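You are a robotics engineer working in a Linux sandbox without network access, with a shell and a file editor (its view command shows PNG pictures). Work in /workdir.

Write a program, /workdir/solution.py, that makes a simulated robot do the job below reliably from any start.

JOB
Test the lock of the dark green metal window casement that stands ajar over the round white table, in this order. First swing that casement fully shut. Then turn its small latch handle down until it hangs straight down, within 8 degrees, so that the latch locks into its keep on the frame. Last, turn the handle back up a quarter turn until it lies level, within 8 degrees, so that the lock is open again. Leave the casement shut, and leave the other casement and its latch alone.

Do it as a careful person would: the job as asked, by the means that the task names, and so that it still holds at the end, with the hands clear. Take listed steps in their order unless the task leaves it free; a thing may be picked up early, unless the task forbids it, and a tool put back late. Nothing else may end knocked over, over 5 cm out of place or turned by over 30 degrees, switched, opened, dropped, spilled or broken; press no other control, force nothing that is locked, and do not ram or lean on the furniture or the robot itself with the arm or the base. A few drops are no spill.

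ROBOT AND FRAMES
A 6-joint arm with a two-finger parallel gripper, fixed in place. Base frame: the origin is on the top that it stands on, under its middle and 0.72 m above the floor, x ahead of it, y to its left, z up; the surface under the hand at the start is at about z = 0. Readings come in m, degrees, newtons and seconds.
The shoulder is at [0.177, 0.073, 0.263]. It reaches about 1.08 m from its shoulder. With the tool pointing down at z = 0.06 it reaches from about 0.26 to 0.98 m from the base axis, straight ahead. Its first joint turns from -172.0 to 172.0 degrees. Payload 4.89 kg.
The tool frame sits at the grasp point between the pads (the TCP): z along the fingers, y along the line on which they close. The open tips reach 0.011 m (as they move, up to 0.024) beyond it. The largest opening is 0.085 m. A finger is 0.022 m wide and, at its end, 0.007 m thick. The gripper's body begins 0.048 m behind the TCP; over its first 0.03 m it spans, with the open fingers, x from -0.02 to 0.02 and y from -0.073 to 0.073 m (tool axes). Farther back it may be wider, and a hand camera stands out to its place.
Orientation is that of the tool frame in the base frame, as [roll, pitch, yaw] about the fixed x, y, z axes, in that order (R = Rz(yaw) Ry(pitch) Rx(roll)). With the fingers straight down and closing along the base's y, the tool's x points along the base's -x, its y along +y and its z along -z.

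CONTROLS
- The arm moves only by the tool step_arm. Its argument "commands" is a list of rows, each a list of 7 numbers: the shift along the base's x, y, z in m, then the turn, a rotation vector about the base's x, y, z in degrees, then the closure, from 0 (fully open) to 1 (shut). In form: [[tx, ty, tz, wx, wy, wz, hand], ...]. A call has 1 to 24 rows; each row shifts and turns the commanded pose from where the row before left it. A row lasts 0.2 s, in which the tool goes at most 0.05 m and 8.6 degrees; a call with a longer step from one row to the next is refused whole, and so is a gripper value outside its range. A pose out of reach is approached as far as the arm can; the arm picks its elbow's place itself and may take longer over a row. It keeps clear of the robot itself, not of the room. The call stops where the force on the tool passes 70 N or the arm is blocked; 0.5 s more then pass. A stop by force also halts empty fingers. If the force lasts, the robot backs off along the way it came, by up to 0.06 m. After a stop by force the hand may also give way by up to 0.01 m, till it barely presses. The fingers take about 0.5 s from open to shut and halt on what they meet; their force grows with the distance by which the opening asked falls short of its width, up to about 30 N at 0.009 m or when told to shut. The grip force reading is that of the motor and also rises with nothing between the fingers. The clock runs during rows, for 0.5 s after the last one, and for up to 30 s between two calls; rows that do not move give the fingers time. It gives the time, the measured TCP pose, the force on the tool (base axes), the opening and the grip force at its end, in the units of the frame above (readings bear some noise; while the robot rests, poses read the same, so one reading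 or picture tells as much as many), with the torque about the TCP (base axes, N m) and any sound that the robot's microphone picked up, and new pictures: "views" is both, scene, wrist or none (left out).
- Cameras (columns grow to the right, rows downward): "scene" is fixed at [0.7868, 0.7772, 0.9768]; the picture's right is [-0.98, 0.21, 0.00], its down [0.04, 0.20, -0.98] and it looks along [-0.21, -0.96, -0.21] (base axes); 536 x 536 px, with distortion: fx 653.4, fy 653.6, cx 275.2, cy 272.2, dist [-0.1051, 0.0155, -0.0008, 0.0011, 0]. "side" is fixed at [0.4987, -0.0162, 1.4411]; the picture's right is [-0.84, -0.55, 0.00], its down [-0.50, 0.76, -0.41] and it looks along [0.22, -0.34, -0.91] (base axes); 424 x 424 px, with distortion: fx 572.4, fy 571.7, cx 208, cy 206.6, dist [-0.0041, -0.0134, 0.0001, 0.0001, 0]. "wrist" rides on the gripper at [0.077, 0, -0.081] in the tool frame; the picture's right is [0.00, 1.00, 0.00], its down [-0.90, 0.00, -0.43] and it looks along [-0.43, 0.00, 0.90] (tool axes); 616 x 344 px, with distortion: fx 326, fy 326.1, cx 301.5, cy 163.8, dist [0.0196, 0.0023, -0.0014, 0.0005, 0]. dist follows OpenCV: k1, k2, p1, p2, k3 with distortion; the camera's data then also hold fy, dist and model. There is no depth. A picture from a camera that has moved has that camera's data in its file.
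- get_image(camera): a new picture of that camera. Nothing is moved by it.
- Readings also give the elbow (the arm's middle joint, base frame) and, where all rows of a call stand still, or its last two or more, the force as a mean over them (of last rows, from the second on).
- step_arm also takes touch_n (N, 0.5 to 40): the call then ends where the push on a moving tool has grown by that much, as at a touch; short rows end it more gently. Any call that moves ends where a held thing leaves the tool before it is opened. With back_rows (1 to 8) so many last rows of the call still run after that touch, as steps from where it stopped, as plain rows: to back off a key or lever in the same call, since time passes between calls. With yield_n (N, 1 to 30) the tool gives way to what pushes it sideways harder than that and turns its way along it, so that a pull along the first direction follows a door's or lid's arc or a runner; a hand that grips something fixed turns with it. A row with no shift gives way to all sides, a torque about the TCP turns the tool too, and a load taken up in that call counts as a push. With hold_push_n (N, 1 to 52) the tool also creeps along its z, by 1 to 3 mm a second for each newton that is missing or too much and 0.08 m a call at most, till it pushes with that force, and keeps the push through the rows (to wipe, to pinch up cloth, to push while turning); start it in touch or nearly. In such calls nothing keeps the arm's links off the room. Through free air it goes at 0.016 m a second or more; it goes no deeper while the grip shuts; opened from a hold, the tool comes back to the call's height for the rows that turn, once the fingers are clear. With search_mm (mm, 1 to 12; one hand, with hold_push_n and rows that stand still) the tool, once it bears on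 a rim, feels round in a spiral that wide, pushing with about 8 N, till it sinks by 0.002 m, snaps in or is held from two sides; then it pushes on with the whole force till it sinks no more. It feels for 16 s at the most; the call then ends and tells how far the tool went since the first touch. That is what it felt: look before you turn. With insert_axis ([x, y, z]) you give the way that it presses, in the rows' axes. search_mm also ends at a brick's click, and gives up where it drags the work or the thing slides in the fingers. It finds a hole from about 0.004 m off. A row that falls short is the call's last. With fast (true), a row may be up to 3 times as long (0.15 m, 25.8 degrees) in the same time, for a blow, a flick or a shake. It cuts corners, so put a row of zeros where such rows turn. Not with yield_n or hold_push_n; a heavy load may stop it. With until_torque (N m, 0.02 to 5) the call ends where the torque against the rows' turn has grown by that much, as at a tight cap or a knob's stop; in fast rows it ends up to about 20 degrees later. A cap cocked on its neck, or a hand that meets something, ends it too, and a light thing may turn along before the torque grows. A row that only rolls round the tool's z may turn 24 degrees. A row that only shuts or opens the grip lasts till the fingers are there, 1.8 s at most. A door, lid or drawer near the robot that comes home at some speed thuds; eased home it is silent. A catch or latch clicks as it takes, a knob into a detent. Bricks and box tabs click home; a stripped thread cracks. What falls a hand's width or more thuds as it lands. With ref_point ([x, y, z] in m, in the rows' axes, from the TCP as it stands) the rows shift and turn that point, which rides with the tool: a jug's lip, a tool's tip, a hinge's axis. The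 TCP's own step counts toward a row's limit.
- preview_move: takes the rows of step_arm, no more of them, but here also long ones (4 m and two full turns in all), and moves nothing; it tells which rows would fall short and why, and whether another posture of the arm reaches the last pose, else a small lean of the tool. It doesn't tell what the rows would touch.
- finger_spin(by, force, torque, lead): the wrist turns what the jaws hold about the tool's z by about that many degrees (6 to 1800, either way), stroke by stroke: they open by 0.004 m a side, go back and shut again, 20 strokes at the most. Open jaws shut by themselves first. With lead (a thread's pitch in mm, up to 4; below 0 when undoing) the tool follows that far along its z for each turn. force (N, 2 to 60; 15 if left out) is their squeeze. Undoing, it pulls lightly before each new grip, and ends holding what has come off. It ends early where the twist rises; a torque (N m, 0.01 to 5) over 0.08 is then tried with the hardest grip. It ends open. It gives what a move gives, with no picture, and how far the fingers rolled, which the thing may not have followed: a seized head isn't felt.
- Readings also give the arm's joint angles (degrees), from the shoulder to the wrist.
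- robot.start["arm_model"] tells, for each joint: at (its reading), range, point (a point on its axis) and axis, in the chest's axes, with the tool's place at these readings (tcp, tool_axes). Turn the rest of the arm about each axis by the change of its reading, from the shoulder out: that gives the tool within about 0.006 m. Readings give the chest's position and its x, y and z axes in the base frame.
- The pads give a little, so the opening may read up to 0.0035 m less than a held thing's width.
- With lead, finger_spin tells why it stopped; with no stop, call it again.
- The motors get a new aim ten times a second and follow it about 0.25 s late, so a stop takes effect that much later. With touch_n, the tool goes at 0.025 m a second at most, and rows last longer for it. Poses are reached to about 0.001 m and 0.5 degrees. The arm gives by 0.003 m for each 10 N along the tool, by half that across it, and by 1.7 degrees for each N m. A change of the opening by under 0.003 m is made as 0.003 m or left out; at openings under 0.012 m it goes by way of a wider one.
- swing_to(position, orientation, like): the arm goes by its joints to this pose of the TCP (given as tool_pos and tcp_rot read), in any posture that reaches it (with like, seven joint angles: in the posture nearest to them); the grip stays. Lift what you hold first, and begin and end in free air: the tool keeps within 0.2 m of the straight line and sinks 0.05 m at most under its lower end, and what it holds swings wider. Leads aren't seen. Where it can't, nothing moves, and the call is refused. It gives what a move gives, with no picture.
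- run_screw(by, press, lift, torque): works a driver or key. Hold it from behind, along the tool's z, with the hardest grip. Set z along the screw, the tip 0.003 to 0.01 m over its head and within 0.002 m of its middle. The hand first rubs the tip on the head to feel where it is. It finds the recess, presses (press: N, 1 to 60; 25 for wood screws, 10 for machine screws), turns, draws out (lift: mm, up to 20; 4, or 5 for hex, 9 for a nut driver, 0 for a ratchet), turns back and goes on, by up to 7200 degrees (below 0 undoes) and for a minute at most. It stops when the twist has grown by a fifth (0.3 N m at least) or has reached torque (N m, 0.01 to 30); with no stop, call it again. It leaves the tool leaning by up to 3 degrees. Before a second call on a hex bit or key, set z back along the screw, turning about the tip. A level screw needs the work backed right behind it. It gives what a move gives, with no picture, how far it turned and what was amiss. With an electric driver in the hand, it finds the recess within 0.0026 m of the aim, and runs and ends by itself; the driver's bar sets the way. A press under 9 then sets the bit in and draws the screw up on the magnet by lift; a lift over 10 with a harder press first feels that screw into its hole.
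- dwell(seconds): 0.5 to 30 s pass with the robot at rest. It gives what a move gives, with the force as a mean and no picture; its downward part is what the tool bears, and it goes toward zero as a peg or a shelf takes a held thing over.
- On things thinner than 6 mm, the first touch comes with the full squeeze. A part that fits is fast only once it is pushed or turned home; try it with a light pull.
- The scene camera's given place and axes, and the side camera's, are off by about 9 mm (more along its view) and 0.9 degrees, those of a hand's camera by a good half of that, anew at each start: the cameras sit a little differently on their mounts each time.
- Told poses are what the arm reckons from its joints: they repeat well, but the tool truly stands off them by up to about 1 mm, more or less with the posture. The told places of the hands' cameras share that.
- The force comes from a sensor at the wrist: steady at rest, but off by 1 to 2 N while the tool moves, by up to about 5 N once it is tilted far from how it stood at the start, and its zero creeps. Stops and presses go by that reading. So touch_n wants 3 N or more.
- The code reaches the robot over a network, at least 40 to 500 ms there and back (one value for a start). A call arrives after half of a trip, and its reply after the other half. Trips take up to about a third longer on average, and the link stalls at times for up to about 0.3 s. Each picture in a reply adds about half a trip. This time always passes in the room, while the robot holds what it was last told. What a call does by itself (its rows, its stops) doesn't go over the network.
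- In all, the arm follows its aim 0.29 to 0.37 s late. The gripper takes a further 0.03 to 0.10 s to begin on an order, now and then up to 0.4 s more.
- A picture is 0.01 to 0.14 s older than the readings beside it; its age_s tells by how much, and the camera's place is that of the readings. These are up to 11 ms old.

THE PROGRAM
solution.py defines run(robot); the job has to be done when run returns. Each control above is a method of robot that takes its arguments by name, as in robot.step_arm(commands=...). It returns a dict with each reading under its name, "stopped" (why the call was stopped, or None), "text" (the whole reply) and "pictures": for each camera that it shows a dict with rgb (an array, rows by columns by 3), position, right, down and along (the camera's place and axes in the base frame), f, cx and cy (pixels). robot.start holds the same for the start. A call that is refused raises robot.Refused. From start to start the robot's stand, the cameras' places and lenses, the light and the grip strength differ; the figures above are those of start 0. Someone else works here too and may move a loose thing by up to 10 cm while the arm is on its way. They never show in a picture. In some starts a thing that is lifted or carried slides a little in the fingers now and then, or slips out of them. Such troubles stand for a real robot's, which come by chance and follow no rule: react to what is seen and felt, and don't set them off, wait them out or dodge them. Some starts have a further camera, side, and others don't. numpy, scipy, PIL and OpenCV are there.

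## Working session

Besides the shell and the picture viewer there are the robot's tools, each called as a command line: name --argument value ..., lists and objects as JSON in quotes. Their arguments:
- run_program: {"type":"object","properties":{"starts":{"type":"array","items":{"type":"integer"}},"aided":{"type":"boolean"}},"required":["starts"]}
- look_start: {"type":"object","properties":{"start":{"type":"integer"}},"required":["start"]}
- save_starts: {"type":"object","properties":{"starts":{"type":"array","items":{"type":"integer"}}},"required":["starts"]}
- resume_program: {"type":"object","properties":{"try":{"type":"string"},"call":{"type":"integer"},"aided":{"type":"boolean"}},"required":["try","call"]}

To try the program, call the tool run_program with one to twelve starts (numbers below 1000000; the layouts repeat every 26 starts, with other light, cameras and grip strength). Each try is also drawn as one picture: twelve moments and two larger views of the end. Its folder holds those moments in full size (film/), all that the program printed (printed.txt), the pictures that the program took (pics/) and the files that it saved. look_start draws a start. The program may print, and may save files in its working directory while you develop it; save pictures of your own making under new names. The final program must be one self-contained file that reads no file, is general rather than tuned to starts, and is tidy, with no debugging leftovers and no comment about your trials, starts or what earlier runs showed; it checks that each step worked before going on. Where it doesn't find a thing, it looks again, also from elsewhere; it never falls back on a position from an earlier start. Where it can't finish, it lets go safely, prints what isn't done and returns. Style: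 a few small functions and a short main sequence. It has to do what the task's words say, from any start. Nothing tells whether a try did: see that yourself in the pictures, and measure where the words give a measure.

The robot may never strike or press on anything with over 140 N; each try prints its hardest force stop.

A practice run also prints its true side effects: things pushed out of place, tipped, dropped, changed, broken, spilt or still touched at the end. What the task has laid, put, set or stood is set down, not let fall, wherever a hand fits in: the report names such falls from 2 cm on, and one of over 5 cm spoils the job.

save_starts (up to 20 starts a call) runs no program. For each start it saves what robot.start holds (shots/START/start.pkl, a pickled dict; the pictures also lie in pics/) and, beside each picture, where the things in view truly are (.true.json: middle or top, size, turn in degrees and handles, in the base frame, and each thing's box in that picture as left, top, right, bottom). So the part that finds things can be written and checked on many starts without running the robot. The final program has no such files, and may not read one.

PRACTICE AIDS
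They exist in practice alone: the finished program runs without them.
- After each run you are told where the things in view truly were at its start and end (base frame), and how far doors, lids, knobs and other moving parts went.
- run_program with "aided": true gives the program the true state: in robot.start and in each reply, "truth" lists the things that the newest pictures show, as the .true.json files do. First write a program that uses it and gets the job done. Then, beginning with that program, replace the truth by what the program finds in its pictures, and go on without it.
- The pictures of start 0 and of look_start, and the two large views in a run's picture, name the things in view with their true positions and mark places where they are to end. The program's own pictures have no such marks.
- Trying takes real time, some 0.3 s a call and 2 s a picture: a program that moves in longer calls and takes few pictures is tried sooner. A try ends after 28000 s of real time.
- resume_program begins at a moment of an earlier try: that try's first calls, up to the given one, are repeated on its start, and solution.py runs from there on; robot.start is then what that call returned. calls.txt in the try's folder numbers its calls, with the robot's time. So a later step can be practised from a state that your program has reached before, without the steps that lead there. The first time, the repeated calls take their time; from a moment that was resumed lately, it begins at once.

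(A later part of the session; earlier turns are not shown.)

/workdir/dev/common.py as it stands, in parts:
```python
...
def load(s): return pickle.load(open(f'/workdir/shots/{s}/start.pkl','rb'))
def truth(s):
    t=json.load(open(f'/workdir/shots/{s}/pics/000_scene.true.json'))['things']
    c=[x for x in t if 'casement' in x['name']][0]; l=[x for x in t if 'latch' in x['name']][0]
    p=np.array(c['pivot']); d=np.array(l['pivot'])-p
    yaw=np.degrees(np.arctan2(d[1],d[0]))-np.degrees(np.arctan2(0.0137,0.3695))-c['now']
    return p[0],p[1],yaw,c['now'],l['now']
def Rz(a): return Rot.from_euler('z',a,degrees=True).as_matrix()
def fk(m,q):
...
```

View /workdir/start0/pics/000_scene.png

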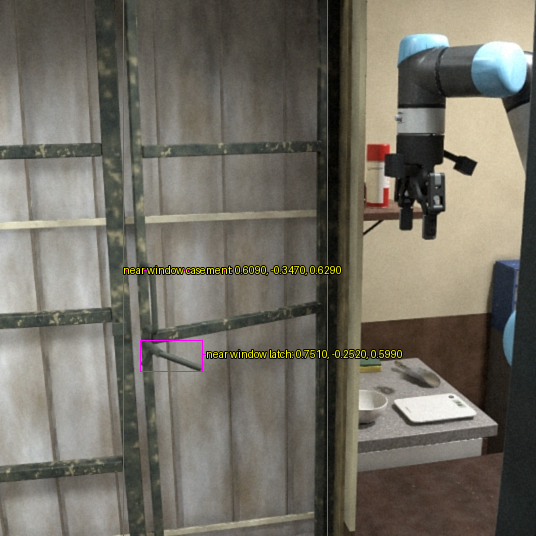

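```bash
cd /workdir; ls runs/006_start2 runs/006_start2/film; cat runs/006_start2/printed.txt | cut -c1-330 | head -120
```

```text
runs/006_start2:
calls.txt
film
film.png
log.pkl
pics
printed.txt
solution.py

runs/006_start2/film:
00_0s.png
01_11s.png
02_16s.png
03_32s.png
04_46s.png
05_51s.png
06_62s.png
07_68s.png
08_82s.png
09_94s.png
10_99s.png
11_111s.png
[ 27.4086 -20.7819   0.     127.1515 196.3717 106.8744  89.9978] 5.648150993031942e-09
  err [ 0.2334 -0.0973 -0.1   ] [ 0.2149 -0.0618 -0.0406] q [27.4, -20.7, 0.0, 127.1, 196.5, 106.9, 90.2] F [-0.5, -0.2, 1.5] [-0.06, 0.21, -0.07] gap 0.0851 t 12.8
goto [0.2163 0.3586 0.7257] [ 38.   0.   0.  81. 137. 128.  91.] 0.0
  err [-0.2438 -0.1309  0.2113] [-0.0778  0.1592  0.1314] q [37.5, 0.3, 0.0, 80.5, 136.8, 127.6, 91.1] F [-1.4, 0.0, 0.8] [-0.07, -0.02, -0.04] gap 0.0851 t 16.1
goto [0.1899 0.3096 0.6415] [ 33.  12.   0. 106. 224. 129. 140.] 0.0
  err [-0.0925 -0.2912  0.4252] [-0.1249 -0.0059  0.1275] q [32.8, 11.9, 0.0, 106.1, 223.8, 128.9, 139.6] F [-1.0, -0.9, 1.8] [-0.06, 0.31, 0.03] gap 0.0851 t 20.7
goto [0.3079 0.2384 0.695 ] [ 30.  20.   0.  79. 190. 130.  90.] 0.0
  err [-0.2558  0.0242 -0.2985] [ 0.0983 -0.0179 -0.2405] q [29.6, 20.6, 0.0, 79.1, 189.7, 130.0, 90.1] F [-1.1, -0.5, 1.6] [-0.04, 0.26, -0.01] gap 0.0 t 23.7
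  err [ 0.6869 -0.019  -0.2   ] [ 0.0984 -0.0178 -0.1404] q [25.4, 23.5, 0.0, 75.1, 188.6, 125.7, 90.1] F [-1.4, 0.4, 1.1] [-0.05, 0.18, -0.11] gap 0.0 t 25.1
stopped stopped in row 23: the force on the tool changed by as much as was asked; the commanded pose now lies on the row's line, as far along as the tool got
  err [-7.3778  5.129   0.6   ] [-0.0861  0.0508  1.2596] q [21.1, 45.6, 0.0, 39.2, 174.8, 141.0, 89.9] F [-2.3, 0.7, 2.0] [0.0, 0.23, 0.1] gap 0.0 t 31.9
time: 31.9
tool_pos: [0.8693, 0.2538, 0.6956]
tcp_rot: [90.0, 0.1, 60.1]
wrist_force: [-2.3, 0.7, 2.0]
wrist_torque: [0.0, 0.23, 0.1]
finger_gap: 0.0
gripper_force: 31.9
joint angles: [21.1, 45.6, 0.0, 39.2, 174.8, 141.0, 89.9]
elbow: [0.3411, 0.1161, 0.56]
joints allow a turn about the tool's z of: [80.0, -260.0]
chest position: [-0.0, -0.0001, 0.263]
chest axes: [[1.0, -0.0001, 0.0], [0.0001, 1.0, 0.0], [0.0, 0.0, 1.0]]
stopped in row 23: the force on the tool changed by as much as was asked; the commanded pose now lies on the row's line, as far along as the tool got
pushed [('near window casement', -0.0), ('near window latch', 60.0), ('far window latch', 0.0)] F [-1.1299  2.1221  2.    ] T [0.1627 0.1625 0.1   ] 31.9 [] ["joints allow a turn about the tool's z of", 'stopped in row 23']
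  err [ 0.9374 -0.2222 -0.5   ] [-0.0867  0.0499  0.0596] q [27.4, 42.9, 0.0, 44.1, 177.1, 147.3, 89.9] F [-1.0, -0.6, 1.7] [0.04, 0.25, 0.08] gap 0.0 t 33.9
after [('near window casement', -0.0), ('near window latch', 60.0)] F [-1.1312  0.2836  1.7   ] T [0.2052 0.1483 0.08  ] 32.5 [] ["joints allow a turn about the tool's z of"]
goto [0.3237 0.1264 0.61  ] [ 24.  34.   0.  72. 196. 138.  90.] 0.0
  err [-0.9674 -0.0506  0.2001] [-0.1157 -0.4966  0.0591] q [23.7, 33.9, 0.0, 72.0, 196.6, 138.1, 89.5] F [-1.1, 0.1, 1.7] [0.02, 0.29, -0.03] gap 0.0851 t 36.1
goto [0.3327 0.1237 0.64  ] [ 24.  29.   0.  59. 142. 140.  61.] 0.0
  err [ 0.8815 -0.3471  0.6116] [-0.0815  0.2445 -0.2949] q [24.1, 29.5, 0.0, 58.0, 141.5, 140.3, 61.5] F [-0.5, -0.8, 0.5] [0.0, 0.07, 0.07] gap 0.0851 t 39.5
goto [0.3028 0.1391 0.6105] [ 22.  31.   0.  81. 211. 129. 145.] 0.0
  err [-0.6252  0.4988 -0.3726] [-0.037   0.1435 -0.0195] q [21.9, 30.9, 0.0, 81.0, 211.1, 129.0, 144.9] F [0.2, -0.1, 2.3] [0.03, 0.34, -0.09] gap 0.0851 t 43.8
goto [0.3022 0.1077 0.5894] [ 23.  32.   0.  74. 187. 143. 127.] 0.0
  err [-0.0973 -0.6768 -0.3309] [ 0.0486 -0.1101 -0.0858] q [22.7, 32.2, 0.0, 74.0, 187.3, 142.9, 126.9] F [-0.7, 0.0, 1.3] [0.0, 0.21, -0.01] gap 0.0429 t 45.8
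pre [('near window casement', -0.0), ('near window latch', 60.0)] F [-0.4946  0.4953  1.3   ] T [ 0.1486  0.1484 -0.01  ] 0.1 [] ["joints allow a turn about the tool's z of"]
  err [0.7683 0.233  0.1243] [ 0.0486 -0.1102 -0.0858] q [17.9, 37.3, 0.0, 66.7, 185.8, 138.1, 125.8] F [-1.0, -0.4, 1.5] [0.02, 0.22, 0.05] gap 0.0429 t 49.6
in [('near window casement', -0.0), ('near window latch', 60.0)] F [-0.9896  0.425   1.5   ] T [0.1698 0.1413 0.05  ] 0.1 [] ["joints allow a turn about the tool's z of"]
gripped [('near window casement', 0.0), ('near window latch', 61.5)] F [-1.5554  0.2839  4.3   ] T [ 0.3253 -0.0002 -0.29  ] 39.5 [] ['mean force', "joints allow a turn about the tool's z of"]
gap 0.0104
  err [-1.3153 -0.0561  1.4469] [-0.1534  0.0813 -0.0862] q [18.2, 41.6, 0.0, 64.9, 196.2, 137.6, 139.0] F [-2.8, -2.6, 7.6] [0.25, 0.13, -0.11] gap 0.0104 t 53.5
turn40 [('near window casement', 0.0), ('near window latch', 42.1)] F [-3.8183  0.1441  7.6   ] T [ 0.2686 -0.085  -0.11  ] 40.0 [] ["joints allow a turn about the tool's z of"]
  err [-0.8821 -0.4401  0.805 ] [ 0.0939 -0.2646  0.0359] q [19.0, 48.1, 0.0, 58.2, 204.3, 138.8, 152.5] F [-6.6, -3.2, 8.0] [0.29, 0.16, 0.21] gap 0.0107 t 56.1
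turn20 [('near window casement', -0.0), ('near window latch', 21.7), ('far window latch', 0.0)] F [-6.9279  2.4091  8.    ] T [ 0.3181 -0.0921  0.21  ] 40.5 [] ["joints allow a turn about the tool's z of"]
  err [-0.9315 -0.2991  0.1899] [ 0.2127 -0.3195  0.1222] q [19.5, 52.0, 0.0, 52.8, 206.8, 140.1, 159.2] F [-8.5, -3.5, 9.2] [0.46, 0.19, -0.01] gap 0.0107 t 57.9
turn10 [('near window casement', -0.0), ('near window latch', 11.3), ('far window latch', 0.0)] F [-8.4828  3.5415  9.2   ] T [ 0.4595 -0.1912 -0.01  ] 39.9 [] ["joints allow a turn about the tool's z of"]
  err [-0.8802 -0.3548  0.3156] [ 0.1449 -0.1872 -0.2816] q [20.0, 55.3, 0.0, 47.7, 207.8, 141.5, 163.4] F [-10.8, -5.4, 9.1] [0.43, -0.03, 0.01] gap 0.0107 t 59.4
turn3 [('near window casement', -0.0), ('near window latch', 4.3), ('far window latch', 0.0)] F [-11.4524   3.8265   9.1   ] T [ 0.2826 -0.3255  0.01  ] 40.0 [] ["joints allow a turn about the tool's z of"]
  err [-1.1185 -0.2962  0.0493] [ 0.0167 -0.157  -0.0297] q [20.1, 56.4, 0.0, 45.8, 208.2, 141.8, 165.3] F [-14.6, -6.4, 6.9] [0.57, -0.13, -0.03] gap 0.0107 t 60.8
turn0 [('near window casement', -0.0), ('near window latch', 1.3), ('far window latch', 0.0)] F [-14.8451   5.8088   6.9   ] T [ 0.3108 -0.4952 -0.03  ] 40.3 [] ["joints allow a turn about the tool's z of"]
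  err [-1.2455 -0.7252 -0.0497] [-0.1309  0.2054  0.2147] q [20.1, 56.9, 0.0, 44.9, 208.3, 141.8, 166.6] F [-18.8, -9.4, 5.9] [0.43, -0.03, 0.07] gap 0.0107 t 62.0
turn-2 [('near window casement', -0.0), ('near window latch', -0.0), ('far window latch', 0.0)] F [-19.9357   6.6609   5.9   ] T [ 0.2826 -0.3255  0.07  ] 39.8 [] ["joints allow a turn about the tool's z of"]
released [('near window casement', 0.0), ('near window latch', 0.1), ('far window latch', 0.0)] F [-1.6267 -0.4938  1.7   ] T [0.1981 0.1837 0.15  ] 0.0 [] ['mean force', "joints allow a turn about the tool's z of"]
  err [ 6.3331  2.3023 -3.861 ] [-0.8413  0.792  -0.0415] q [24.7, 53.6, 0.0, 53.1, 214.2, 146.1, 162.2] F [-0.7, -1.5, 1.3] [-0.02, 0.24, 0.16] gap 0.0433 t 66.1
back [('near window casement', 0.0), ('near window latch', 0.1), ('far window latch', 0.0)] F [-1.556  -0.5646  1.3   ] T [0.1557 0.1837 0.16  ] 0.0 [] ["joints allow a turn about the tool's z of"]
goto [0.3035 0.1346 0.5805] [ 20.  31.   0.  86. 216. 122. 146.] 0.0
  err [-0.103   0.5244 -0.3718] [-0.2492  0.0385  0.1073] q [19.8, 30.7, 0.0, 86.3, 215.6, 121.8, 146.0] F [0.0, -0.7, 1.5] [-0.02, 0.23, -0.01] gap 0.0851 t 68.5
((0.36, 0.03, 0.58), 0.22, 20, 15, 60) [('near window casement', 0.0), ('near window latch', 0.1)] F [-0.4953 -0.4946  1.5   ] T [ 0.1486  0.1767 -0.01  ] 0.0 [] ["joints allow a turn about the tool's z of"]
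goto [0.2886 0.125  0.58  ] [ 13.  21.   0.  96. 207. 102.  90.] 0.0
  err [ 0.2803 -0.039   0.    ] [-0.0991 -0.1009 -0.0404] q [12.7, 21.5, 0.0, 95.6, 207.2, 102.1, 89.9] F [-0.7, -0.4, 2.5] [-0.04, 0.36, -0.04] gap 0.0847 t 71.9
((0.36, 0.03, 0.58), 0.22, 20, 0, 0) [('near window casement', 0.0), ('near window latch', 0.1)] F [-0.7777  0.2127  2.5   ] T [ 0.2265  0.2827 -0.04  ] 0.1 [] ["joints allow a turn about the tool's z of"]
goto [0.3354 0.1463 0.58  ] [ 26.  36.   0.  72. 199. 140.  90.] 0.0
  err [ 0.0336 -0.6377  0.2001] [ 0.2153  0.2316 -0.0402] q [25.8, 36.0, 0.0, 72.5, 198.0, 140.3, 90.5] F [-0.8, -1.0, 2.2] [0.05, 0.32, 0.1] gap 0.0847 t 74.5
((0.36, 0.03, 0.58), 0.22, -5, 0, 0) [('near window casement', 0.0), ('near window latch', 0.1)] F [-1.2729 -0.1405  2.2   ] T [0.2618 0.1907 0.1   ] 0.1 [] ["joints allow a turn about the tool's z of"]
goto [0.3548 0.1077 0.5411] [ 25.  53.   0.  54. 215. 146. 163.] 0.0
  err [-0.2669  0.7023  0.5391] [ 0.0493 -0.049  -0.1344] q [24.8, 52.8, 0.0, 54.2, 215.0, 146.5, 162.8] F [0.1, -0.9, 1.9] [0.04, 0.3, 0.02] gap 0.0429 t 78.5
pre [('near window casement', 0.0), ('near window latch', 0.1), ('far window latch', 0.0)] F [-0.5662 -0.7067  1.9   ] T [0.2405 0.1837 0.02  ] 0.0 [] ["joints allow a turn about the tool's z of"]
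  err [-0.0647 -0.5495 -0.2507] [-0.     -0.     -0.1404] q [20.1, 56.6, 0.0, 45.4, 208.1, 142.0, 165.1] F [-0.7, -0.8, 1.3] [-0.02, 0.24, 0.06] gap 0.0429 t 82.2
in [('near window casement', 0.0), ('near window latch', 0.1), ('far window latch', 0.0)] F [-1.0607 -0.07    1.3   ] T [0.1557 0.1837 0.06  ] 0.1 [] ["joints allow a turn about the tool's z of"]
gripped [('near window casement', 0.0), ('near window latch', 1.6), ('far window latch', 0.0)] F [-4.4543  0.6395  1.5   ] T [0.0566 0.0707 0.06  ] 40.0 [] ['mean force', "joints allow a turn about the tool's z of"]
gap 0.0104
  err [-0.4315 -0.1991 -0.1101] [ 0.416  -0.4078  0.1334] q [19.5, 52.1, 0.0, 52.7, 206.9, 140.1, 159.3] F [-5.9, -3.6, 2.5] [0.08, -0.16, 0.0] gap 0.0107 t 85.6
turn10 [('near window casement', -0.0), ('near window latch', 11.3), ('far window latch', 0.0)] F [-6.7164  1.6311  2.5   ] T [-0.0567 -0.1697  0.    ] 39.7 [] ["joints allow a turn about the tool's z of"]
  err [-0.7786 -0.4275  0.6792] [-0.2618 -0.0264 -0.0877] q [18.5, 44.8, 0.0, 62.1, 200.8, 138.0, 145.5] F [-4.7, -4.6, 3.1] [0.26, -0.16, -0.02] gap 0.0107 t 88.0
turn30 [('near window casement', -0.0), ('near window latch', 31.8)] F [-6.576   0.0754  3.1   ] T [ 0.0705 -0.297  -0.02  ] 39.6 [] ["joints allow a turn about the tool's z of"]
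  err [-0.2855 -0.2137  0.9243] [ 0.1928  0.107  -0.2378] q [17.9, 37.1, 0.0, 66.7, 185.4, 138.1, 126.1] F [-7.3, -4.6, 2.5] [0.17, -0.24, 0.08] gap 0.0107 t 91.1
turn60 [('near window casement', -0.0), ('near window latch', 61.6)] F [-8.4132  1.9151  2.5   ] T [-0.0497 -0.2899  0.08  ] 39.6 [] ["joints allow a turn about the tool's z of"]
  err [ 0.2302 -0.0914  0.6217] [ 0.3766 -0.0777 -0.0648] q [18.0, 34.7, 0.0, 64.6, 173.3, 139.9, 112.7] F [-4.2, -2.1, 6.1] [0.41, -0.08, -0.26] gap 0.0107 t 93.5
turn80 [('near window casement', -0.0), ('near window latch', 81.3)] F [-4.4537  1.4881  6.1   ] T [ 0.2331 -0.3466 -0.26  ] 40.0 [] ["joints allow a turn about the tool's z of"]
  err [ 0.1061 -0.0149  1.3895] [-0.0896 -0.0331 -0.0579] q [18.3, 34.6, 0.0, 62.8, 169.0, 141.3, 107.4] F [-1.6, -2.8, 7.5] [0.39, -0.19, -0.25] gap 0.0107 t 95.1
turn87 [('near window casement', 0.0), ('near window latch', 88.7)] F [-3.1119 -0.8463  7.5   ] T [ 0.1411 -0.4102 -0.25  ] 39.8 [] ["joints allow a turn about the tool's z of"]
  err [ 0.0237  0.0027 -0.5396] [ 0.7873 -0.7938  0.0576] q [18.3, 34.5, 0.0, 62.4, 167.8, 141.4, 106.3] F [-1.2, -2.8, 7.8] [0.71, -0.61, -0.17] gap 0.0107 t 96.5
turn90 [('near window casement', 0.0), ('near window latch', 90.0)] F [-2.8292 -1.1294  7.8   ] T [ 0.0701 -0.9334 -0.17  ] 39.6 [] ["joints allow a turn about the tool's z of"]
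  err [ 0.3731  0.0521 -2.4578] [-0.2978  0.1508 -0.1446] q [18.5, 34.7, 0.0, 61.6, 165.9, 142.2, 104.1] F [-4.4, -3.8, 0.1] [0.72, -0.61, -0.17] gap 0.0126 t 97.7
turn92 [('near window casement', 0.0), ('near window latch', 90.0)] F [-5.798   0.4284  0.1   ] T [ 0.0771 -0.9405 -0.17  ] 39.8 [] ["joints allow a turn about the tool's z of"]
released [('near window casement', 0.0), ('near window latch', 90.0)] F [-0.212   0.2123  1.2   ] T [ 0.1344  0.1201 -0.06  ] 0.1 [] ['mean force', "joints allow a turn about the tool's z of"]
  err [ 0.6928  0.916  -0.0934] [-1.217   1.5776  0.2496] q [23.4, 29.6, 0.0, 67.1, 163.5, 146.4, 107.6] F [-0.6, -1.1, 1.2] [0.05, 0.15, 0.12] gap 0.0433 t 101.3
back [('near window casement', 0.0), ('near window latch', 90.0)] F [-1.2023 -0.3527  1.2   ] T [0.1415 0.0706 0.12  ] 0.2 [] ["joints allow a turn about the tool's z of"]
goto [0.3035 0.1346 0.5805] [ 20.  31.   0.  86. 216. 122. 146.] 0.0
  err [-0.503   0.1244  0.5282] [ 0.0509  0.2894 -0.1593] q [19.9, 30.6, 0.0, 86.2, 215.0, 122.3, 146.4] F [0.2, -0.5, 2.0] [0.0, 0.29, -0.04] gap 0.0851 t 104.5
((0.36, 0.03, 0.58), 0.22, 20, 15, 60) [('near window casement', 0.0), ('near window latch', 90.0)] F [-0.2125 -0.4948  2.    ] T [ 0.2052  0.2049 -0.04  ] 0.1 [] ["joints allow a turn about the tool's z of"]
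goto [0.2886 0.125  0.58  ] [ 13.  21.   0.  96. 207. 102.  90.] 0.0
  err [ 0.7804 -0.439  -0.5   ] [ 0.0012 -0.1     0.2595] q [12.5, 21.5, 0.0, 95.7, 207.4, 101.7, 89.9] F [0.2, 0.2, 1.8] [-0.05, 0.25, -0.11] gap 0.0851 t 107.8
((0.36, 0.03, 0.58), 0.22, 20, 0, 0) [('near window casement', 0.0), ('near window latch', 90.0)] F [ 0.2828 -0.0002  1.8   ] T [ 0.1416  0.212  -0.11  ] 0.1 [] ["joints allow a turn about the tool's z of"]
goto [0.3354 0.1463 0.58  ] [ 26.  36.   0.  72. 199. 140.  90.] 0.0
  err [-0.8662 -0.2373  0.4002] [ 0.2316 -0.2153 -0.0407] q [25.8, 36.2, 0.0, 72.5, 198.9, 140.4, 90.1] F [-0.4, -0.8, 1.6] [0.03, 0.25, 0.05] gap 0.0851 t 110.4
((0.36, 0.03, 0.58), 0.22, -5, 0, 0) [('near window casement', 0.0), ('near window latch', 90.0)] F [-0.8487 -0.2822  1.6   ] T [0.1981 0.1554 0.05  ] 0.0 [] ["joints allow a turn about the tool's z of"]
would fall short: row 1 (row 1: the arm would meet the robot's body; short by 0.0 m and 20.0 degrees; another posture of the arm reaches the last pose)
```

View /workdir/runs/006_start2/film.png

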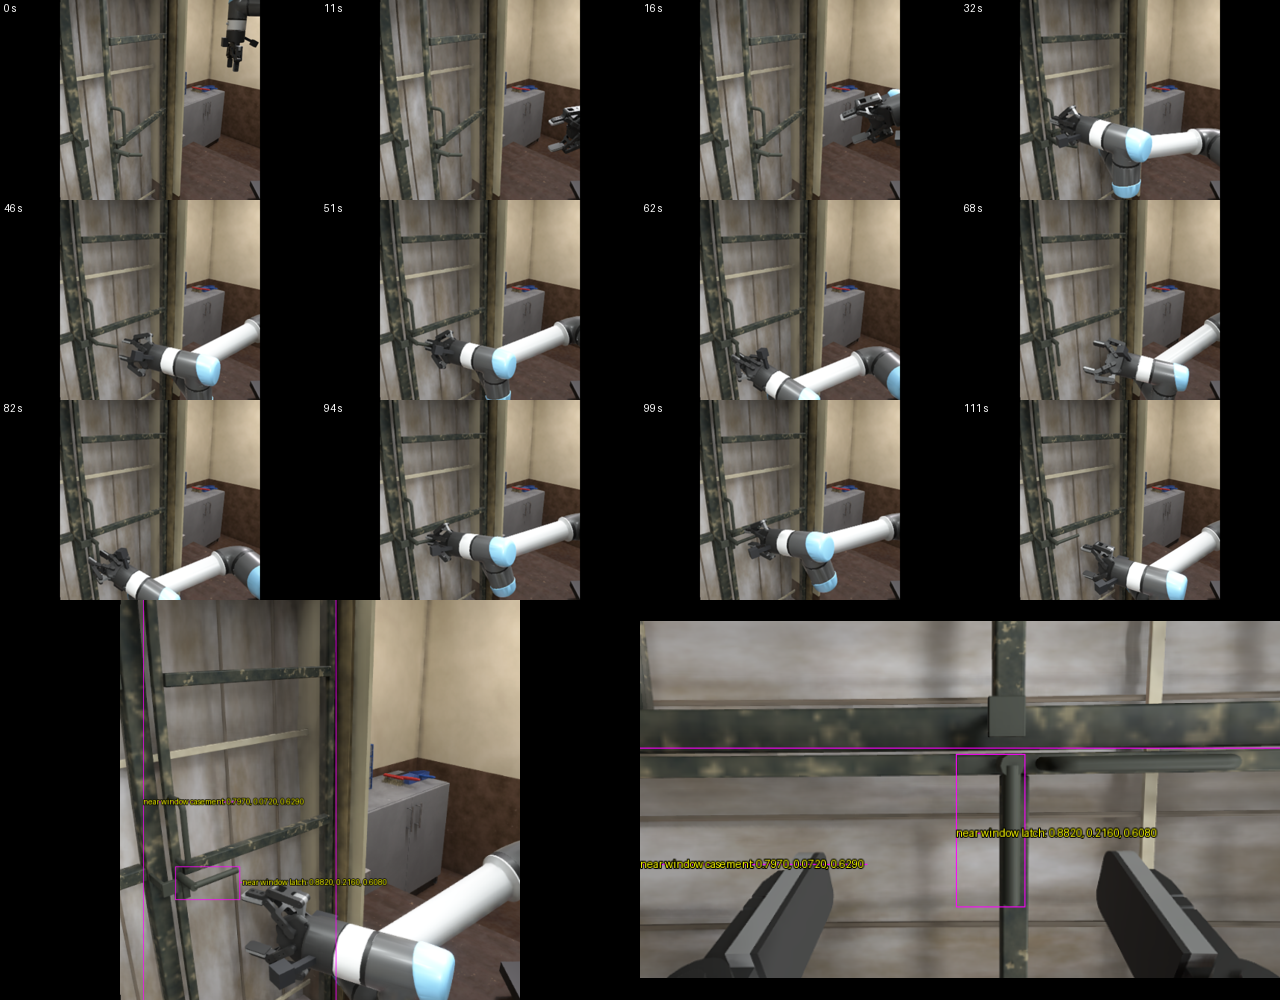

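```bash
cd /workdir/dev; cat > s1.py <<'E'
import sys,os; sys.path.insert(0,'/workdir')
from common import *
for s in sorted(map(int,os.listdir('/workdir/shots'))):
    d=load(s); t=truth(s); R=Rz(t[2]); o=np.array([t[0],t[1],0])
    m=d['arm_model']; ch=np.array(d['chest position'])
    print(s,np.round(t[:3],2),'tcp(w)',(R.T@(np.array(d['tool_pos'])-o)).round(2),'tcp',np.round(d['tool_pos'],2),d['tcp_rot'],d['joint angles'],'j1',(R.T@(np.array(m['point'][0])+ch-o)).round(2))
print(m)
E
python3 s1.py | cut -c1-260
```

```text
0 [ 0.42 -0.39 -0.01] tcp(w) [-0.09  0.2   0.8 ] tcp [ 0.34 -0.19  0.8 ] [180.0, 0.0, 180.0] [-57.9, 8.3, 0.0, 13.8, 22.2, 90.0, -57.9] j1 [-0.36  0.39  0.26]
1 [ 0.61 -0.01 45.18] tcp(w) [-0.04  0.5   0.8 ] tcp [0.23 0.31 0.8 ] [-180.0, 0.0, 180.0] [39.0, 14.2, 0.0, 4.4, 18.6, 90.0, 38.9] j1 [-0.38  0.4   0.26]
2 [ 0.65 -0.05 45.04] tcp(w) [-0.21  0.17  0.8 ] tcp [ 0.38 -0.08  0.8 ] [-179.9, 0.2, -179.9] [-37.2, 6.6, 0.0, 16.1, 22.9, 90.0, -37.4] j1 [-0.38  0.45  0.26]
3 [ 0.42 -0.39 -0.01] tcp(w) [-0.04  0.32  0.8 ] tcp [ 0.38 -0.07  0.8 ] [-179.9, 0.1, 180.0] [-36.3, 6.6, 0.0, 16.2, 22.9, 90.0, -36.3] j1 [-0.36  0.39  0.26]
4 [ 0.61 -0.01 45.04] tcp(w) [-0.12  0.21  0.8 ] tcp [0.38 0.05 0.8 ] [180.0, 0.1, 179.9] [-15.3, 6.5, 0.0, 16.3, 22.8, 90.0, -15.3] j1 [-0.38  0.4   0.26]
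5 [ 0.65 -0.05 45.04] tcp(w) [-0.08  0.31  0.8 ] tcp [0.37 0.12 0.8 ] [180.0, -0.2, 179.9] [-3.5, 7.1, 0.0, 15.7, 22.6, 90.0, -3.4] j1 [-0.38  0.45  0.26]
6 [ 0.42 -0.39 -0.01] tcp(w) [-0.07  0.23  0.8 ] tcp [ 0.35 -0.16  0.8 ] [180.0, 0.0, -179.9] [-53.2, 7.8, 0.0, 14.5, 22.3, 90.0, -53.2] j1 [-0.36  0.39  0.26]
7 [ 0.61 -0.01 45.18] tcp(w) [-0.24  0.1   0.8 ] tcp [ 0.37 -0.11  0.8 ] [180.0, 0.0, -179.9] [-43.1, 7.0, 0.0, 15.8, 22.7, 90.0, -43.1] j1 [-0.38  0.4   0.26]
8 [ 0.65 -0.05 44.98] tcp(w) [-0.04  0.51  0.8 ] tcp [0.27 0.28 0.8 ] [-180.0, 0.1, 180.0] [31.6, 11.8, 0.0, 8.6, 20.4, 90.0, 31.6] j1 [-0.38  0.45  0.26]
9 [ 0.42 -0.39 -0.01] tcp(w) [-0.04  0.37  0.8 ] tcp [ 0.39 -0.02  0.8 ] [180.0, 0.0, -180.0] [-27.6, 6.4, 0.0, 16.5, 22.9, 90.0, -27.6] j1 [-0.36  0.39  0.26]
10 [ 0.61 -0.01 45.18] tcp(w) [-0.04  0.4   0.8 ] tcp [0.31 0.24 0.8 ] [179.9, 0.0, -180.0] [21.0, 9.7, 0.0, 11.8, 21.5, 90.0, 21.0] j1 [-0.38  0.4   0.26]
11 [ 0.65 -0.05 45.04] tcp(w) [-0.05  0.38  0.8 ] tcp [0.34 0.19 0.8 ] [180.0, 0.0, 180.0] [10.2, 8.2, 0.0, 14.0, 22.2, 90.0, 10.2] j1 [-0.38  0.45  0.26]
12 [ 0.42 -0.39 -0.01] tcp(w) [-0.05  0.28  0.8 ] tcp [ 0.37 -0.11  0.8 ] [180.0, 0.0, 179.9] [-43.5, 7.0, 0.0, 15.7, 22.6, 90.0, -43.4] j1 [-0.36  0.39  0.26]
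13 [ 0.61 -0.01 45.04] tcp(w) [-0.06  0.31  0.8 ] tcp [0.35 0.16 0.8 ] [180.0, 0.0, -179.9] [5.4, 7.7, 0.0, 14.6, 22.4, 90.0, 5.3] j1 [-0.38  0.4   0.26]
14 [ 0.65 -0.05 45.04] tcp(w) [-0.04  0.51  0.8 ] tcp [0.26 0.29 0.8 ] [180.0, 0.0, -179.9] [32.4, 12.0, 0.0, 8.2, 20.2, 90.0, 32.4] j1 [-0.38  0.45  0.26]
15 [ 0.42 -0.39  0.14] tcp(w) [0.05 0.6  0.53] tcp [0.48 0.2  0.53] [180.0, 0.0, -179.9] [9.4, -5.1, 0.0, 82.2, 77.1, 90.0, 9.4] j1 [-0.36  0.39  0.26]
16 [ 0.61 -0.01 45.18] tcp(w) [-0.05  0.33  0.8 ] tcp [0.34 0.18 0.8 ] [180.0, 0.1, -180.0] [9.0, 8.1, 0.0, 14.1, 22.3, 90.0, 9.0] j1 [-0.38  0.4   0.26]
17 [ 0.65 -0.05 45.04] tcp(w) [-0.24  0.15  0.8 ] tcp [ 0.37 -0.12  0.8 ] [180.0, 0.0, 180.0] [-44.4, 7.0, 0.0, 15.6, 22.7, 90.0, -44.4] j1 [-0.38  0.45  0.26]
18 [ 0.42 -0.39  0.14] tcp(w) [-0.04  0.47  0.8 ] tcp [0.38 0.08 0.8 ] [-180.0, 0.1, -179.9] [-10.4, 6.7, 0.0, 16.0, 22.8, 90.0, -10.5] j1 [-0.36  0.39  0.26]
19 [ 0.61 -0.01 45.04] tcp(w) [-0.05  0.54  0.8 ] tcp [0.2  0.33 0.8 ] [179.9, 0.1, 180.0] [45.3, 15.5, 0.0, 2.3, 18.0, 90.0, 45.3] j1 [-0.38  0.4   0.26]
20 [ 0.65 -0.05 45.04] tcp(w) [-0.04  0.45  0.8 ] tcp [0.31 0.24 0.8 ] [179.9, 0.0, -179.8] [21.3, 9.7, 0.0, 11.8, 21.6, 89.9, 21.1] j1 [-0.38  0.45  0.26]
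21 [ 0.61 -0.01 45.18] tcp(w) [-0.15  0.17  0.8 ] tcp [0.39 0.   0.8 ] [-180.0, 0.0, 180.0] [-23.8, 6.4, 0.0, 16.5, 22.9, 90.0, -23.8] j1 [-0.38  0.4   0.26]
22 [ 0.65 -0.05 45.04] tcp(w) [-0.18  0.19  0.8 ] tcp [ 0.39 -0.04  0.8 ] [-180.0, -0.1, -180.0] [-30.8, 6.4, 0.0, 16.4, 22.7, 90.1, -30.8] j1 [-0.38  0.45  0.26]
23 [ 0.61 -0.01 45.04] tcp(w) [-0.08  0.26  0.8 ] tcp [0.37 0.12 0.8 ] [-180.0, 0.0, -180.0] [-3.3, 7.1, 0.0, 15.6, 22.7, 90.0, -3.3] j1 [-0.38  0.4   0.26]
24 [ 0.65 -0.05 44.98] tcp(w) [-0.08  0.31  0.8 ] tcp [0.37 0.12 0.8 ] [-179.9, 0.1, 179.9] [-3.4, 7.0, 0.0, 15.6, 22.7, 90.1, -3.3] j1 [-0.38  0.45  0.26]
25 [ 0.65 -0.05 45.04] tcp(w) [-0.04  0.43  0.8 ] tcp [0.32 0.22 0.8 ] [180.0, 0.0, 180.0] [17.9, 9.2, 0.0, 12.6, 21.8, 90.0, 17.8] j1 [-0.38  0.45  0.26]
26 [ 0.42 -0.39 -0.01] tcp(w) [-0.05  0.27  0.8 ] tcp [ 0.37 -0.12  0.8 ] [180.0, 0.0, 180.0] [-45.1, 7.1, 0.0, 15.5, 22.6, 90.0, -45.1] j1 [-0.36  0.39  0.26]
27 [ 0.61 -0.01 45.04] tcp(w) [-0.06  0.3   0.8 ] tcp [0.35 0.16 0.8 ] [-179.9, 0.0, -180.0] [4.3, 7.6, 0.0, 14.8, 22.4, 90.1, 4.3] j1 [-0.38  0.4   0.26]
28 [ 0.65 -0.05 45.04] tcp(w) [-0.28  0.13  0.8 ] tcp [ 0.35 -0.16  0.8 ] [-180.0, 0.0, -179.9] [-51.8, 7.6, 0.0, 14.8, 22.4, 90.0, -51.8] j1 [-0.38  0.45  0.26]
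29 [ 0.42 -0.39 -0.01] tcp(w) [-0.08  0.21  0.8 ] tcp [ 0.34 -0.19  0.8 ] [180.0, -0.1, 180.0] [-57.1, 8.3, 0.0, 13.9, 22.2, 90.1, -57.1] j1 [-0.36  0.39  0.26]
30 [ 0.61 -0.01 45.18] tcp(w) [-0.04  0.5   0.8 ] tcp [0.23 0.31 0.8 ] [-180.0, 0.0, -179.9] [38.5, 14.0, 0.0, 4.8, 18.8, 90.0, 38.5] j1 [-0.38  0.4   0.26]
31 [ 0.65 -0.05 45.04] tcp(w) [-0.14  0.23  0.8 ] tcp [0.39 0.01 0.8 ] [-180.0, 0.0, -179.9] [-22.7, 6.4, 0.0, 16.3, 22.8, 90.0, -22.8] j1 [-0.38  0.45  0.26]
32 [ 0.42 -0.39  0.14] tcp(w) [-0.12  0.15  0.8 ] tcp [ 0.3  -0.24  0.8 ] [180.0, 0.0, 180.0] [-67.7, 9.8, 0.0, 11.7, 21.5, 90.0, -67.7] j1 [-0.36  0.39  0.26]
33 [ 0.61 -0.01 45.18] tcp(w) [-0.25  0.1   0.8 ] tcp [ 0.37 -0.12  0.8 ] [179.9, -0.1, -179.9] [-44.6, 7.1, 0.0, 15.6, 22.7, 90.0, -44.6] j1 [-0.38  0.4   0.26]
34 [ 0.65 -0.05 45.04] tcp(w) [-0.05  0.38  0.8 ] tcp [0.34 0.19 0.8 ] [180.0, -0.2, -179.9] [10.1, 8.2, 0.0, 14.0, 22.1, 89.9, 10.0] j1 [-0.38  0.45  0.26]
35 [ 0.42 -0.39 -0.01] tcp(w) [-0.07  0.23  0.8 ] tcp [ 0.35 -0.17  0.8 ] [180.0, 0.1, 180.0] [-53.5, 7.8, 0.0, 14.5, 22.3, 89.9, -53.5] j1 [-0.36  0.39  0.26]
36 [ 0.61 -0.01 45.18] tcp(w) [-0.04  0.39  0.8 ] tcp [0.31 0.23 0.8 ] [180.0, 0.0, -180.0] [19.6, 9.6, 0.0, 11.9, 21.4, 90.0, 19.6] j1 [-0.38  0.4   0.26]
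37 [ 0.65 -0.05 45.04] tcp(w) [-0.27  0.14  0.8 ] tcp [ 0.36 -0.14  0.8 ] [-180.0, 0.0, -179.9] [-48.6, 7.4, 0.0, 15.1, 22.5, 90.0, -48.7] j1 [-0.38  0.45  0.26]
38 [ 0.42 -0.39 -0.01] tcp(w) [-0.04  0.4   0.8 ] tcp [0.39 0.01 0.8 ] [179.9, -0.1, 179.8] [-22.4, 6.4, 0.0, 16.6, 22.8, 89.9, -22.2] j1 [-0.36  0.39  0.26]
39 [ 0.61 -0.01 45.18] tcp(w) [-0.08  0.26  0.8 ] tcp [0.37 0.11 0.8 ] [-180.0, 0.0, -180.0] [-4.5, 6.9, 0.0, 15.7, 22.7, 90.0, -4.5] j1 [-0.38  0.4   0.26]
40 [ 0.65 -0.05 44.98] tcp(w) [-0.05  0.2   0.53] tcp [0.47 0.06 0.53] [180.0, 0.0, 180.0] [-10.9, -11.4, 0.0, 87.4, 76.0, 90.0, -10.9] j1 [-0.38  0.45  0.26]
41 [ 0.42 -0.39  0.14] tcp(w) [-0.22  0.07  0.8 ] tcp [ 0.21 -0.33  0.8 ] [-179.8, 0.1, -179.9] [-87.6, 15.5, 0.0, 2.2, 17.9, 89.9, -87.7] j1 [-0.36  0.39  0.26]
42 [ 0.61 -0.01 45.18] tcp(w) [-0.06  0.32  0.8 ] tcp [0.35 0.17 0.8 ] [180.0, 0.0, -179.9] [7.0, 7.9, 0.0, 14.5, 22.4, 90.0, 6.9] j1 [-0.38  0.4   0.26]
43 [ 0.65 -0.05 45.04] tcp(w) [-0.04  0.48  0.8 ] tcp [0.28 0.27 0.8 ] [180.0, -0.1, -180.0] [27.2, 10.8, 0.0, 10.2, 20.9, 90.0, 27.2] j1 [-0.38  0.45  0.26]
44 [ 0.42 -0.39  0.14] tcp(w) [-0.04  0.48  0.8 ] tcp [0.38 0.08 0.8 ] [179.9, 0.1, -180.0] [-9.2, 6.6, 0.0, 16.2, 22.9, 89.9, -9.2] j1 [-0.36  0.39  0.26]
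45 [ 0.61 -0.01 45.18] tcp(w) [-0.04  0.38  0.8 ] tcp [0.31 0.23 0.8 ] [180.0, 0.1, -179.9] [19.0, 9.4, 0.0, 12.3, 21.7, 90.0, 18.9] j1 [-0.38  0.4   0.26]
46 [ 0.65 -0.05 45.04] tcp(w) [-0.19  0.19  0.8 ] tcp [ 0.39 -0.05  0.8 ] [179.9, 0.0, 179.9] [-32.5, 6.5, 0.0, 16.4, 22.8, 90.0, -32.4] j1 [-0.38  0.45  0.26]
47 [ 0.61 -0.01 45.04] tcp(w) [-0.1   0.24  0.81] tcp [0.38 0.08 0.8 ] [-179.9, 0.1, -179.9] [-9.2, 6.6, 0.0, 16.1, 22.8, 90.0, -9.3] j1 [-0.38  0.4   0.26]
48 [ 0.65 -0.05 44.98] tcp(w) [-0.04  0.44  0.8 ] tcp [0.31 0.23 0.8 ] [-180.0, 0.0, -180.0] [20.1, 9.5, 0.0, 12.1, 21.6, 90.0, 20.0] j1 [-0.38  0.45  0.26]
49 [ 0.61 -0.01 45.18] tcp(w) [-0.15  0.17  0.8 ] tcp [ 0.39 -0.    0.8 ] [-180.0, 0.0, -179.9] [-24.8, 6.4, 0.0, 16.5, 22.9, 90.0, -24.9] j1 [-0.38  0.4   0.26]
50 [ 0.65 -0.05 44.98] tcp(w) [-0.04  0.45  0.8 ] tcp [0.31 0.24 0.8 ] [-180.0, 0.0, -180.0] [21.2, 9.7, 0.0, 11.8, 21.5, 90.0, 21.2] j1 [-0.38  0.45  0.26]
51 [ 0.65 -0.05 45.04] tcp(w) [-0.09  0.3   0.8 ] tcp [0.37 0.11 0.8 ] [180.0, 0.0, -179.9] [-5.3, 6.9, 0.0, 15.8, 22.7, 90.0, -5.3] j1 [-0.38  0.45  0.26]
1004 [ 0.61 -0.01 45.18] tcp(w) [-0.26  0.09  0.8 ] tcp [ 0.36 -0.14  0.8 ] [-180.0, 0.0, -179.9] [-48.0, 7.3, 0.0, 15.3, 22.6, 90.0, -48.0] j1 [-0.38  0.4   0.26]
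2011 [ 0.42 -0.39 -0.01] tcp(w) [-0.06  0.27  0.8 ] tcp [ 0.37 -0.12  0.8 ] [-180.0, 0.0, -180.0] [-45.2, 7.1, 0.0, 15.5, 22.6, 90.0, -45.2] j1 [-0.36  0.39  0.26]
3019 [ 0.42 -0.39  0.14] tcp(w) [-0.06  0.53  0.8 ] tcp [0.36 0.14 0.8 ] [180.0, 0.0, -180.0] [0.3, 7.3, 0.0, 15.3, 22.5, 90.0, 0.3] j1 [-0.36  0.4   0.26]
4023 [ 0.61 -0.01 45.18] tcp(w) [-0.14  0.18  0.8 ] tcp [0.39 0.01 0.8 ] [-180.0, 0.0, 179.9] [-22.6, 6.4, 0.0, 16.4, 22.8, 90.0, -22.5] j1 [-0.38  0.4   0.26]
50007 [ 0.42 -0.39 -0.01] tcp(w) [-0.04  0.32  0.8 ] tcp [ 0.38 -0.07  0.8 ] [-180.0, 0.0, 179.9] [-36.9, 6.6, 0.0, 16.1, 22.8, 90.0, -36.8] j1 [-0.36  0.39  0.26]
61234 [ 0.61 -0.01 45.18] tcp(w) [-0.05  0.34  0.8 ] tcp [0.34 0.19 0.8 ] [-180.0, 0.0, -180.0] [11.7, 8.4, 0.0, 13.7, 22.1, 90.0, 11.6] j1 [-0.38  0.4   0.26]
72345 [ 0.61 -0.01 45.18] tcp(w) [-0.04  0.51  0.8 ] tcp [0.22 0.32 0.8 ] [-180.0, 0.0, -179.8] [40.5, 15.1, 0.0, 2.9, 17.9, 90.0, 40.3] j1 [-0.38  0.4   0.26]
83456 [ 0.65 -0.05 44.98] tcp(w) [-0.05  0.38  0.8 ] tcp [0.34 0.18 0.8 ] [179.9, 0.0, -180.0] [8.5, 8.1, 0.0, 14.1, 22.2, 89.9, 8.5] j1 [-0.38  0.45  0.26]
94567 [ 0.65 -0.05 44.98] tcp(w) [-0.08  0.32  0.8 ] tcp [0.37 0.13 0.8 ] [-180.0, 0.0, 180.0] [-1.3, 7.2, 0.0, 15.4, 22.6, 90.0, -1.3] j1 [-0.38  0.45  0.26]
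105678 [ 0.65 -0.05 45.04] tcp(w) [-0.17  0.2   0.8 ] tcp [ 0.39 -0.03  0.8 ] [179.9, 0.0, 179.9] [-28.7, 6.4, 0.0, 16.5, 22.8, 89.9, -28.6] j1 [-0.38  0.45  0.26]
216789 [ 0.61 -0.01 45.04] tcp(w) [-0.03  0.16  0.53] tcp [0.48 0.08 0.53] [180.0, 0.0, -180.0] [-7.3, -10.3, 0.0, 86.6, 76.2, 90.0, -7.3] j1 [-0.38  0.4   0.26]
327890 [ 0.61 -0.01 45.18] tcp(w) [-0.05  0.35  0.8 ] tcp [0.33 0.2  0.8 ] [-180.0, 0.1, -180.0] [11.9, 8.4, 0.0, 13.6, 22.1, 90.0, 11.9] j1 [-0.38  0.4   0.26]
438901 [ 0.61 -0.01 45.18] tcp(w) [-0.09  0.25  0.8 ] tcp [0.38 0.1  0.8 ] [180.0, 0.0, -179.9] [-6.5, 6.9, 0.0, 15.9, 22.7, 90.0, -6.6] j1 [-0.38  0.4   0.26]
549012 [ 0.65 -0.05 45.04] tcp(w) [-0.19  0.19  0.8 ] tcp [ 0.38 -0.05  0.8 ] [180.0, 0.1, 180.0] [-32.6, 6.4, 0.0, 16.3, 22.8, 89.9, -32.6] j1 [-0.38  0.45  0.26]
{'at': [-32.63, 6.38, 0.0, 16.32, 22.82, 89.91, -32.64], 'range': [[-170.0, 170.0], [-95.0, 112.0], [0.0, 0.0], [2.0, 164.0], [-66.0, 273.0], [-170.0, 170.0], [-175.0, 175.0]], 'point': [[0.06, 0.0, 0.0], [0.1344, 0.1162, 0.0], [0.1344, 0.1162, 0.0], [0.1036, 
```

```bash
cd /workdir/dev; cat > s2.py <<'E'
import sys,os; sys.path.insert(0,'/workdir')
from common import *
out=[]
for s in sorted(map(int,os.listdir('/workdir/shots'))):
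    d=load(s); c=d['pictures']['wrist']; R=Rot.from_euler('xyz',d['tcp_rot'],degrees=True).as_matrix()
    out.append(np.r_[R.T@(np.array(c['position'])-d['tool_pos']),R.T@c['along'],R.T@c['right'],c['f'],c['cx'],c['cy'],c['rgb'].shape[:2]])
out=np.array(out); print(out.min(0)); print(out.max(0))
m=d['arm_model']; print(m)
for q in ([0,6.5,0,16.5,23,90,0],[0,-10,0,45,35,90,0],[0,-15,0,55,40,90,0],[0,-20,0,65,45,90,0],[0,-25,0,80,55,90,0],[0,-10,0,86,76,90,0]):
    p,R,pts,ax=fk(m,q); print(q,p,np.hypot(p[0]-.06,p[1]).round(3),R[:,2],R[:,0]); 
print(pts)
print([k for k in d])
E
python3 s2.py
```

```text
[  0.0764  -0.0006  -0.0828  -0.4337  -0.0035   0.901   -0.003    1.      -0.002  326.     301.5    163.8    344.     616.    ]
[  0.0778   0.0008  -0.0788  -0.4282   0.0022   0.9036   0.0026   1.       0.0024 326.     301.5    163.8    344.     616.    ]
{'at': [-32.63, 6.38, 0.0, 16.32, 22.82, 89.91, -32.64], 'range': [[-170.0, 170.0], [-95.0, 112.0], [0.0, 0.0], [2.0, 164.0], [-66.0, 273.0], [-170.0, 170.0], [-175.0, 175.0]], 'point': [[0.06, 0.0, 0.0], [0.1344, 0.1162, 0.0], [0.1344, 0.1162, 0.0], [0.1036, -0.0196, 0.4224], [0.231, -0.1012, 0.784], [0.2995, 0.0058, 0.784], [0.3839, -0.0481, 0.6842]], 'axis': [[0.0, 0.0, 1.0], [0.5392, 0.8422, 0.0], [0.0, 0.0, 0.0], [0.5392, 0.8422, 0.0], [-0.5392, -0.8422, 0.0], [-0.8422, 0.5392, -0.002], [0.0025, 0.0002, -1.0]], 'slides': [False, False, False, False, False, False, False], 'tcp': [0.3843, -0.0481, 0.5422], 'tool_axes': [[-1.0, -0.0002, -0.0025], [-0.0002, 1.0, 0.0002], [0.0025, 0.0002, -1.0]]}
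[0, 6.5, 0, 16.5, 23, 90, 0] [0.3613 0.1339 0.8041] 0.33 [-0.0001 -0.0001 -1.    ] [-1.     -0.      0.0001]
[0, -10, 0, 45, 35, 90, 0] [0.3111 0.1339 0.7606] 0.285 [-0.0001 -0.0001 -1.    ] [-1.     -0.      0.0001]
[0, -15, 0, 55, 40, 90, 0] [0.302  0.1339 0.7318] 0.277 [-0.0001 -0.0001 -1.    ] [-1.     -0.      0.0001]
[0, -20, 0, 65, 45, 90, 0] [0.2918 0.1339 0.6976] 0.268 [-0.0001 -0.0001 -1.    ] [-1.     -0.      0.0001]
[0, -25, 0, 80, 55, 90, 0] [0.3015 0.1339 0.631 ] 0.276 [-0.0001 -0.0001 -1.    ] [-1.     -0.      0.0001]
[0, -10, 0, 86, 76, 90, 0] [0.4665 0.134  0.5344] 0.428 [-0.0001 -0.0001 -1.    ] [-1.     -0.      0.0001]
[[ 0.06    0.      0.263 ]
 [ 0.06    0.138   0.263 ]
 [ 0.06    0.138   0.263 ]
 [-0.0138  0.007   0.6816]
 [ 0.3666  0.007   0.7764]
 [ 0.3666  0.134   0.7764]
 [ 0.4665  0.134   0.6764]]
['stopped', 'text', 'time', 'tool_pos', 'tcp_rot', 'wrist_force', 'wrist_torque', 'finger_gap', 'gripper_force', 'joint angles', 'elbow', 'chest position', 'chest axes', 'pictures', 'arm_model']
```

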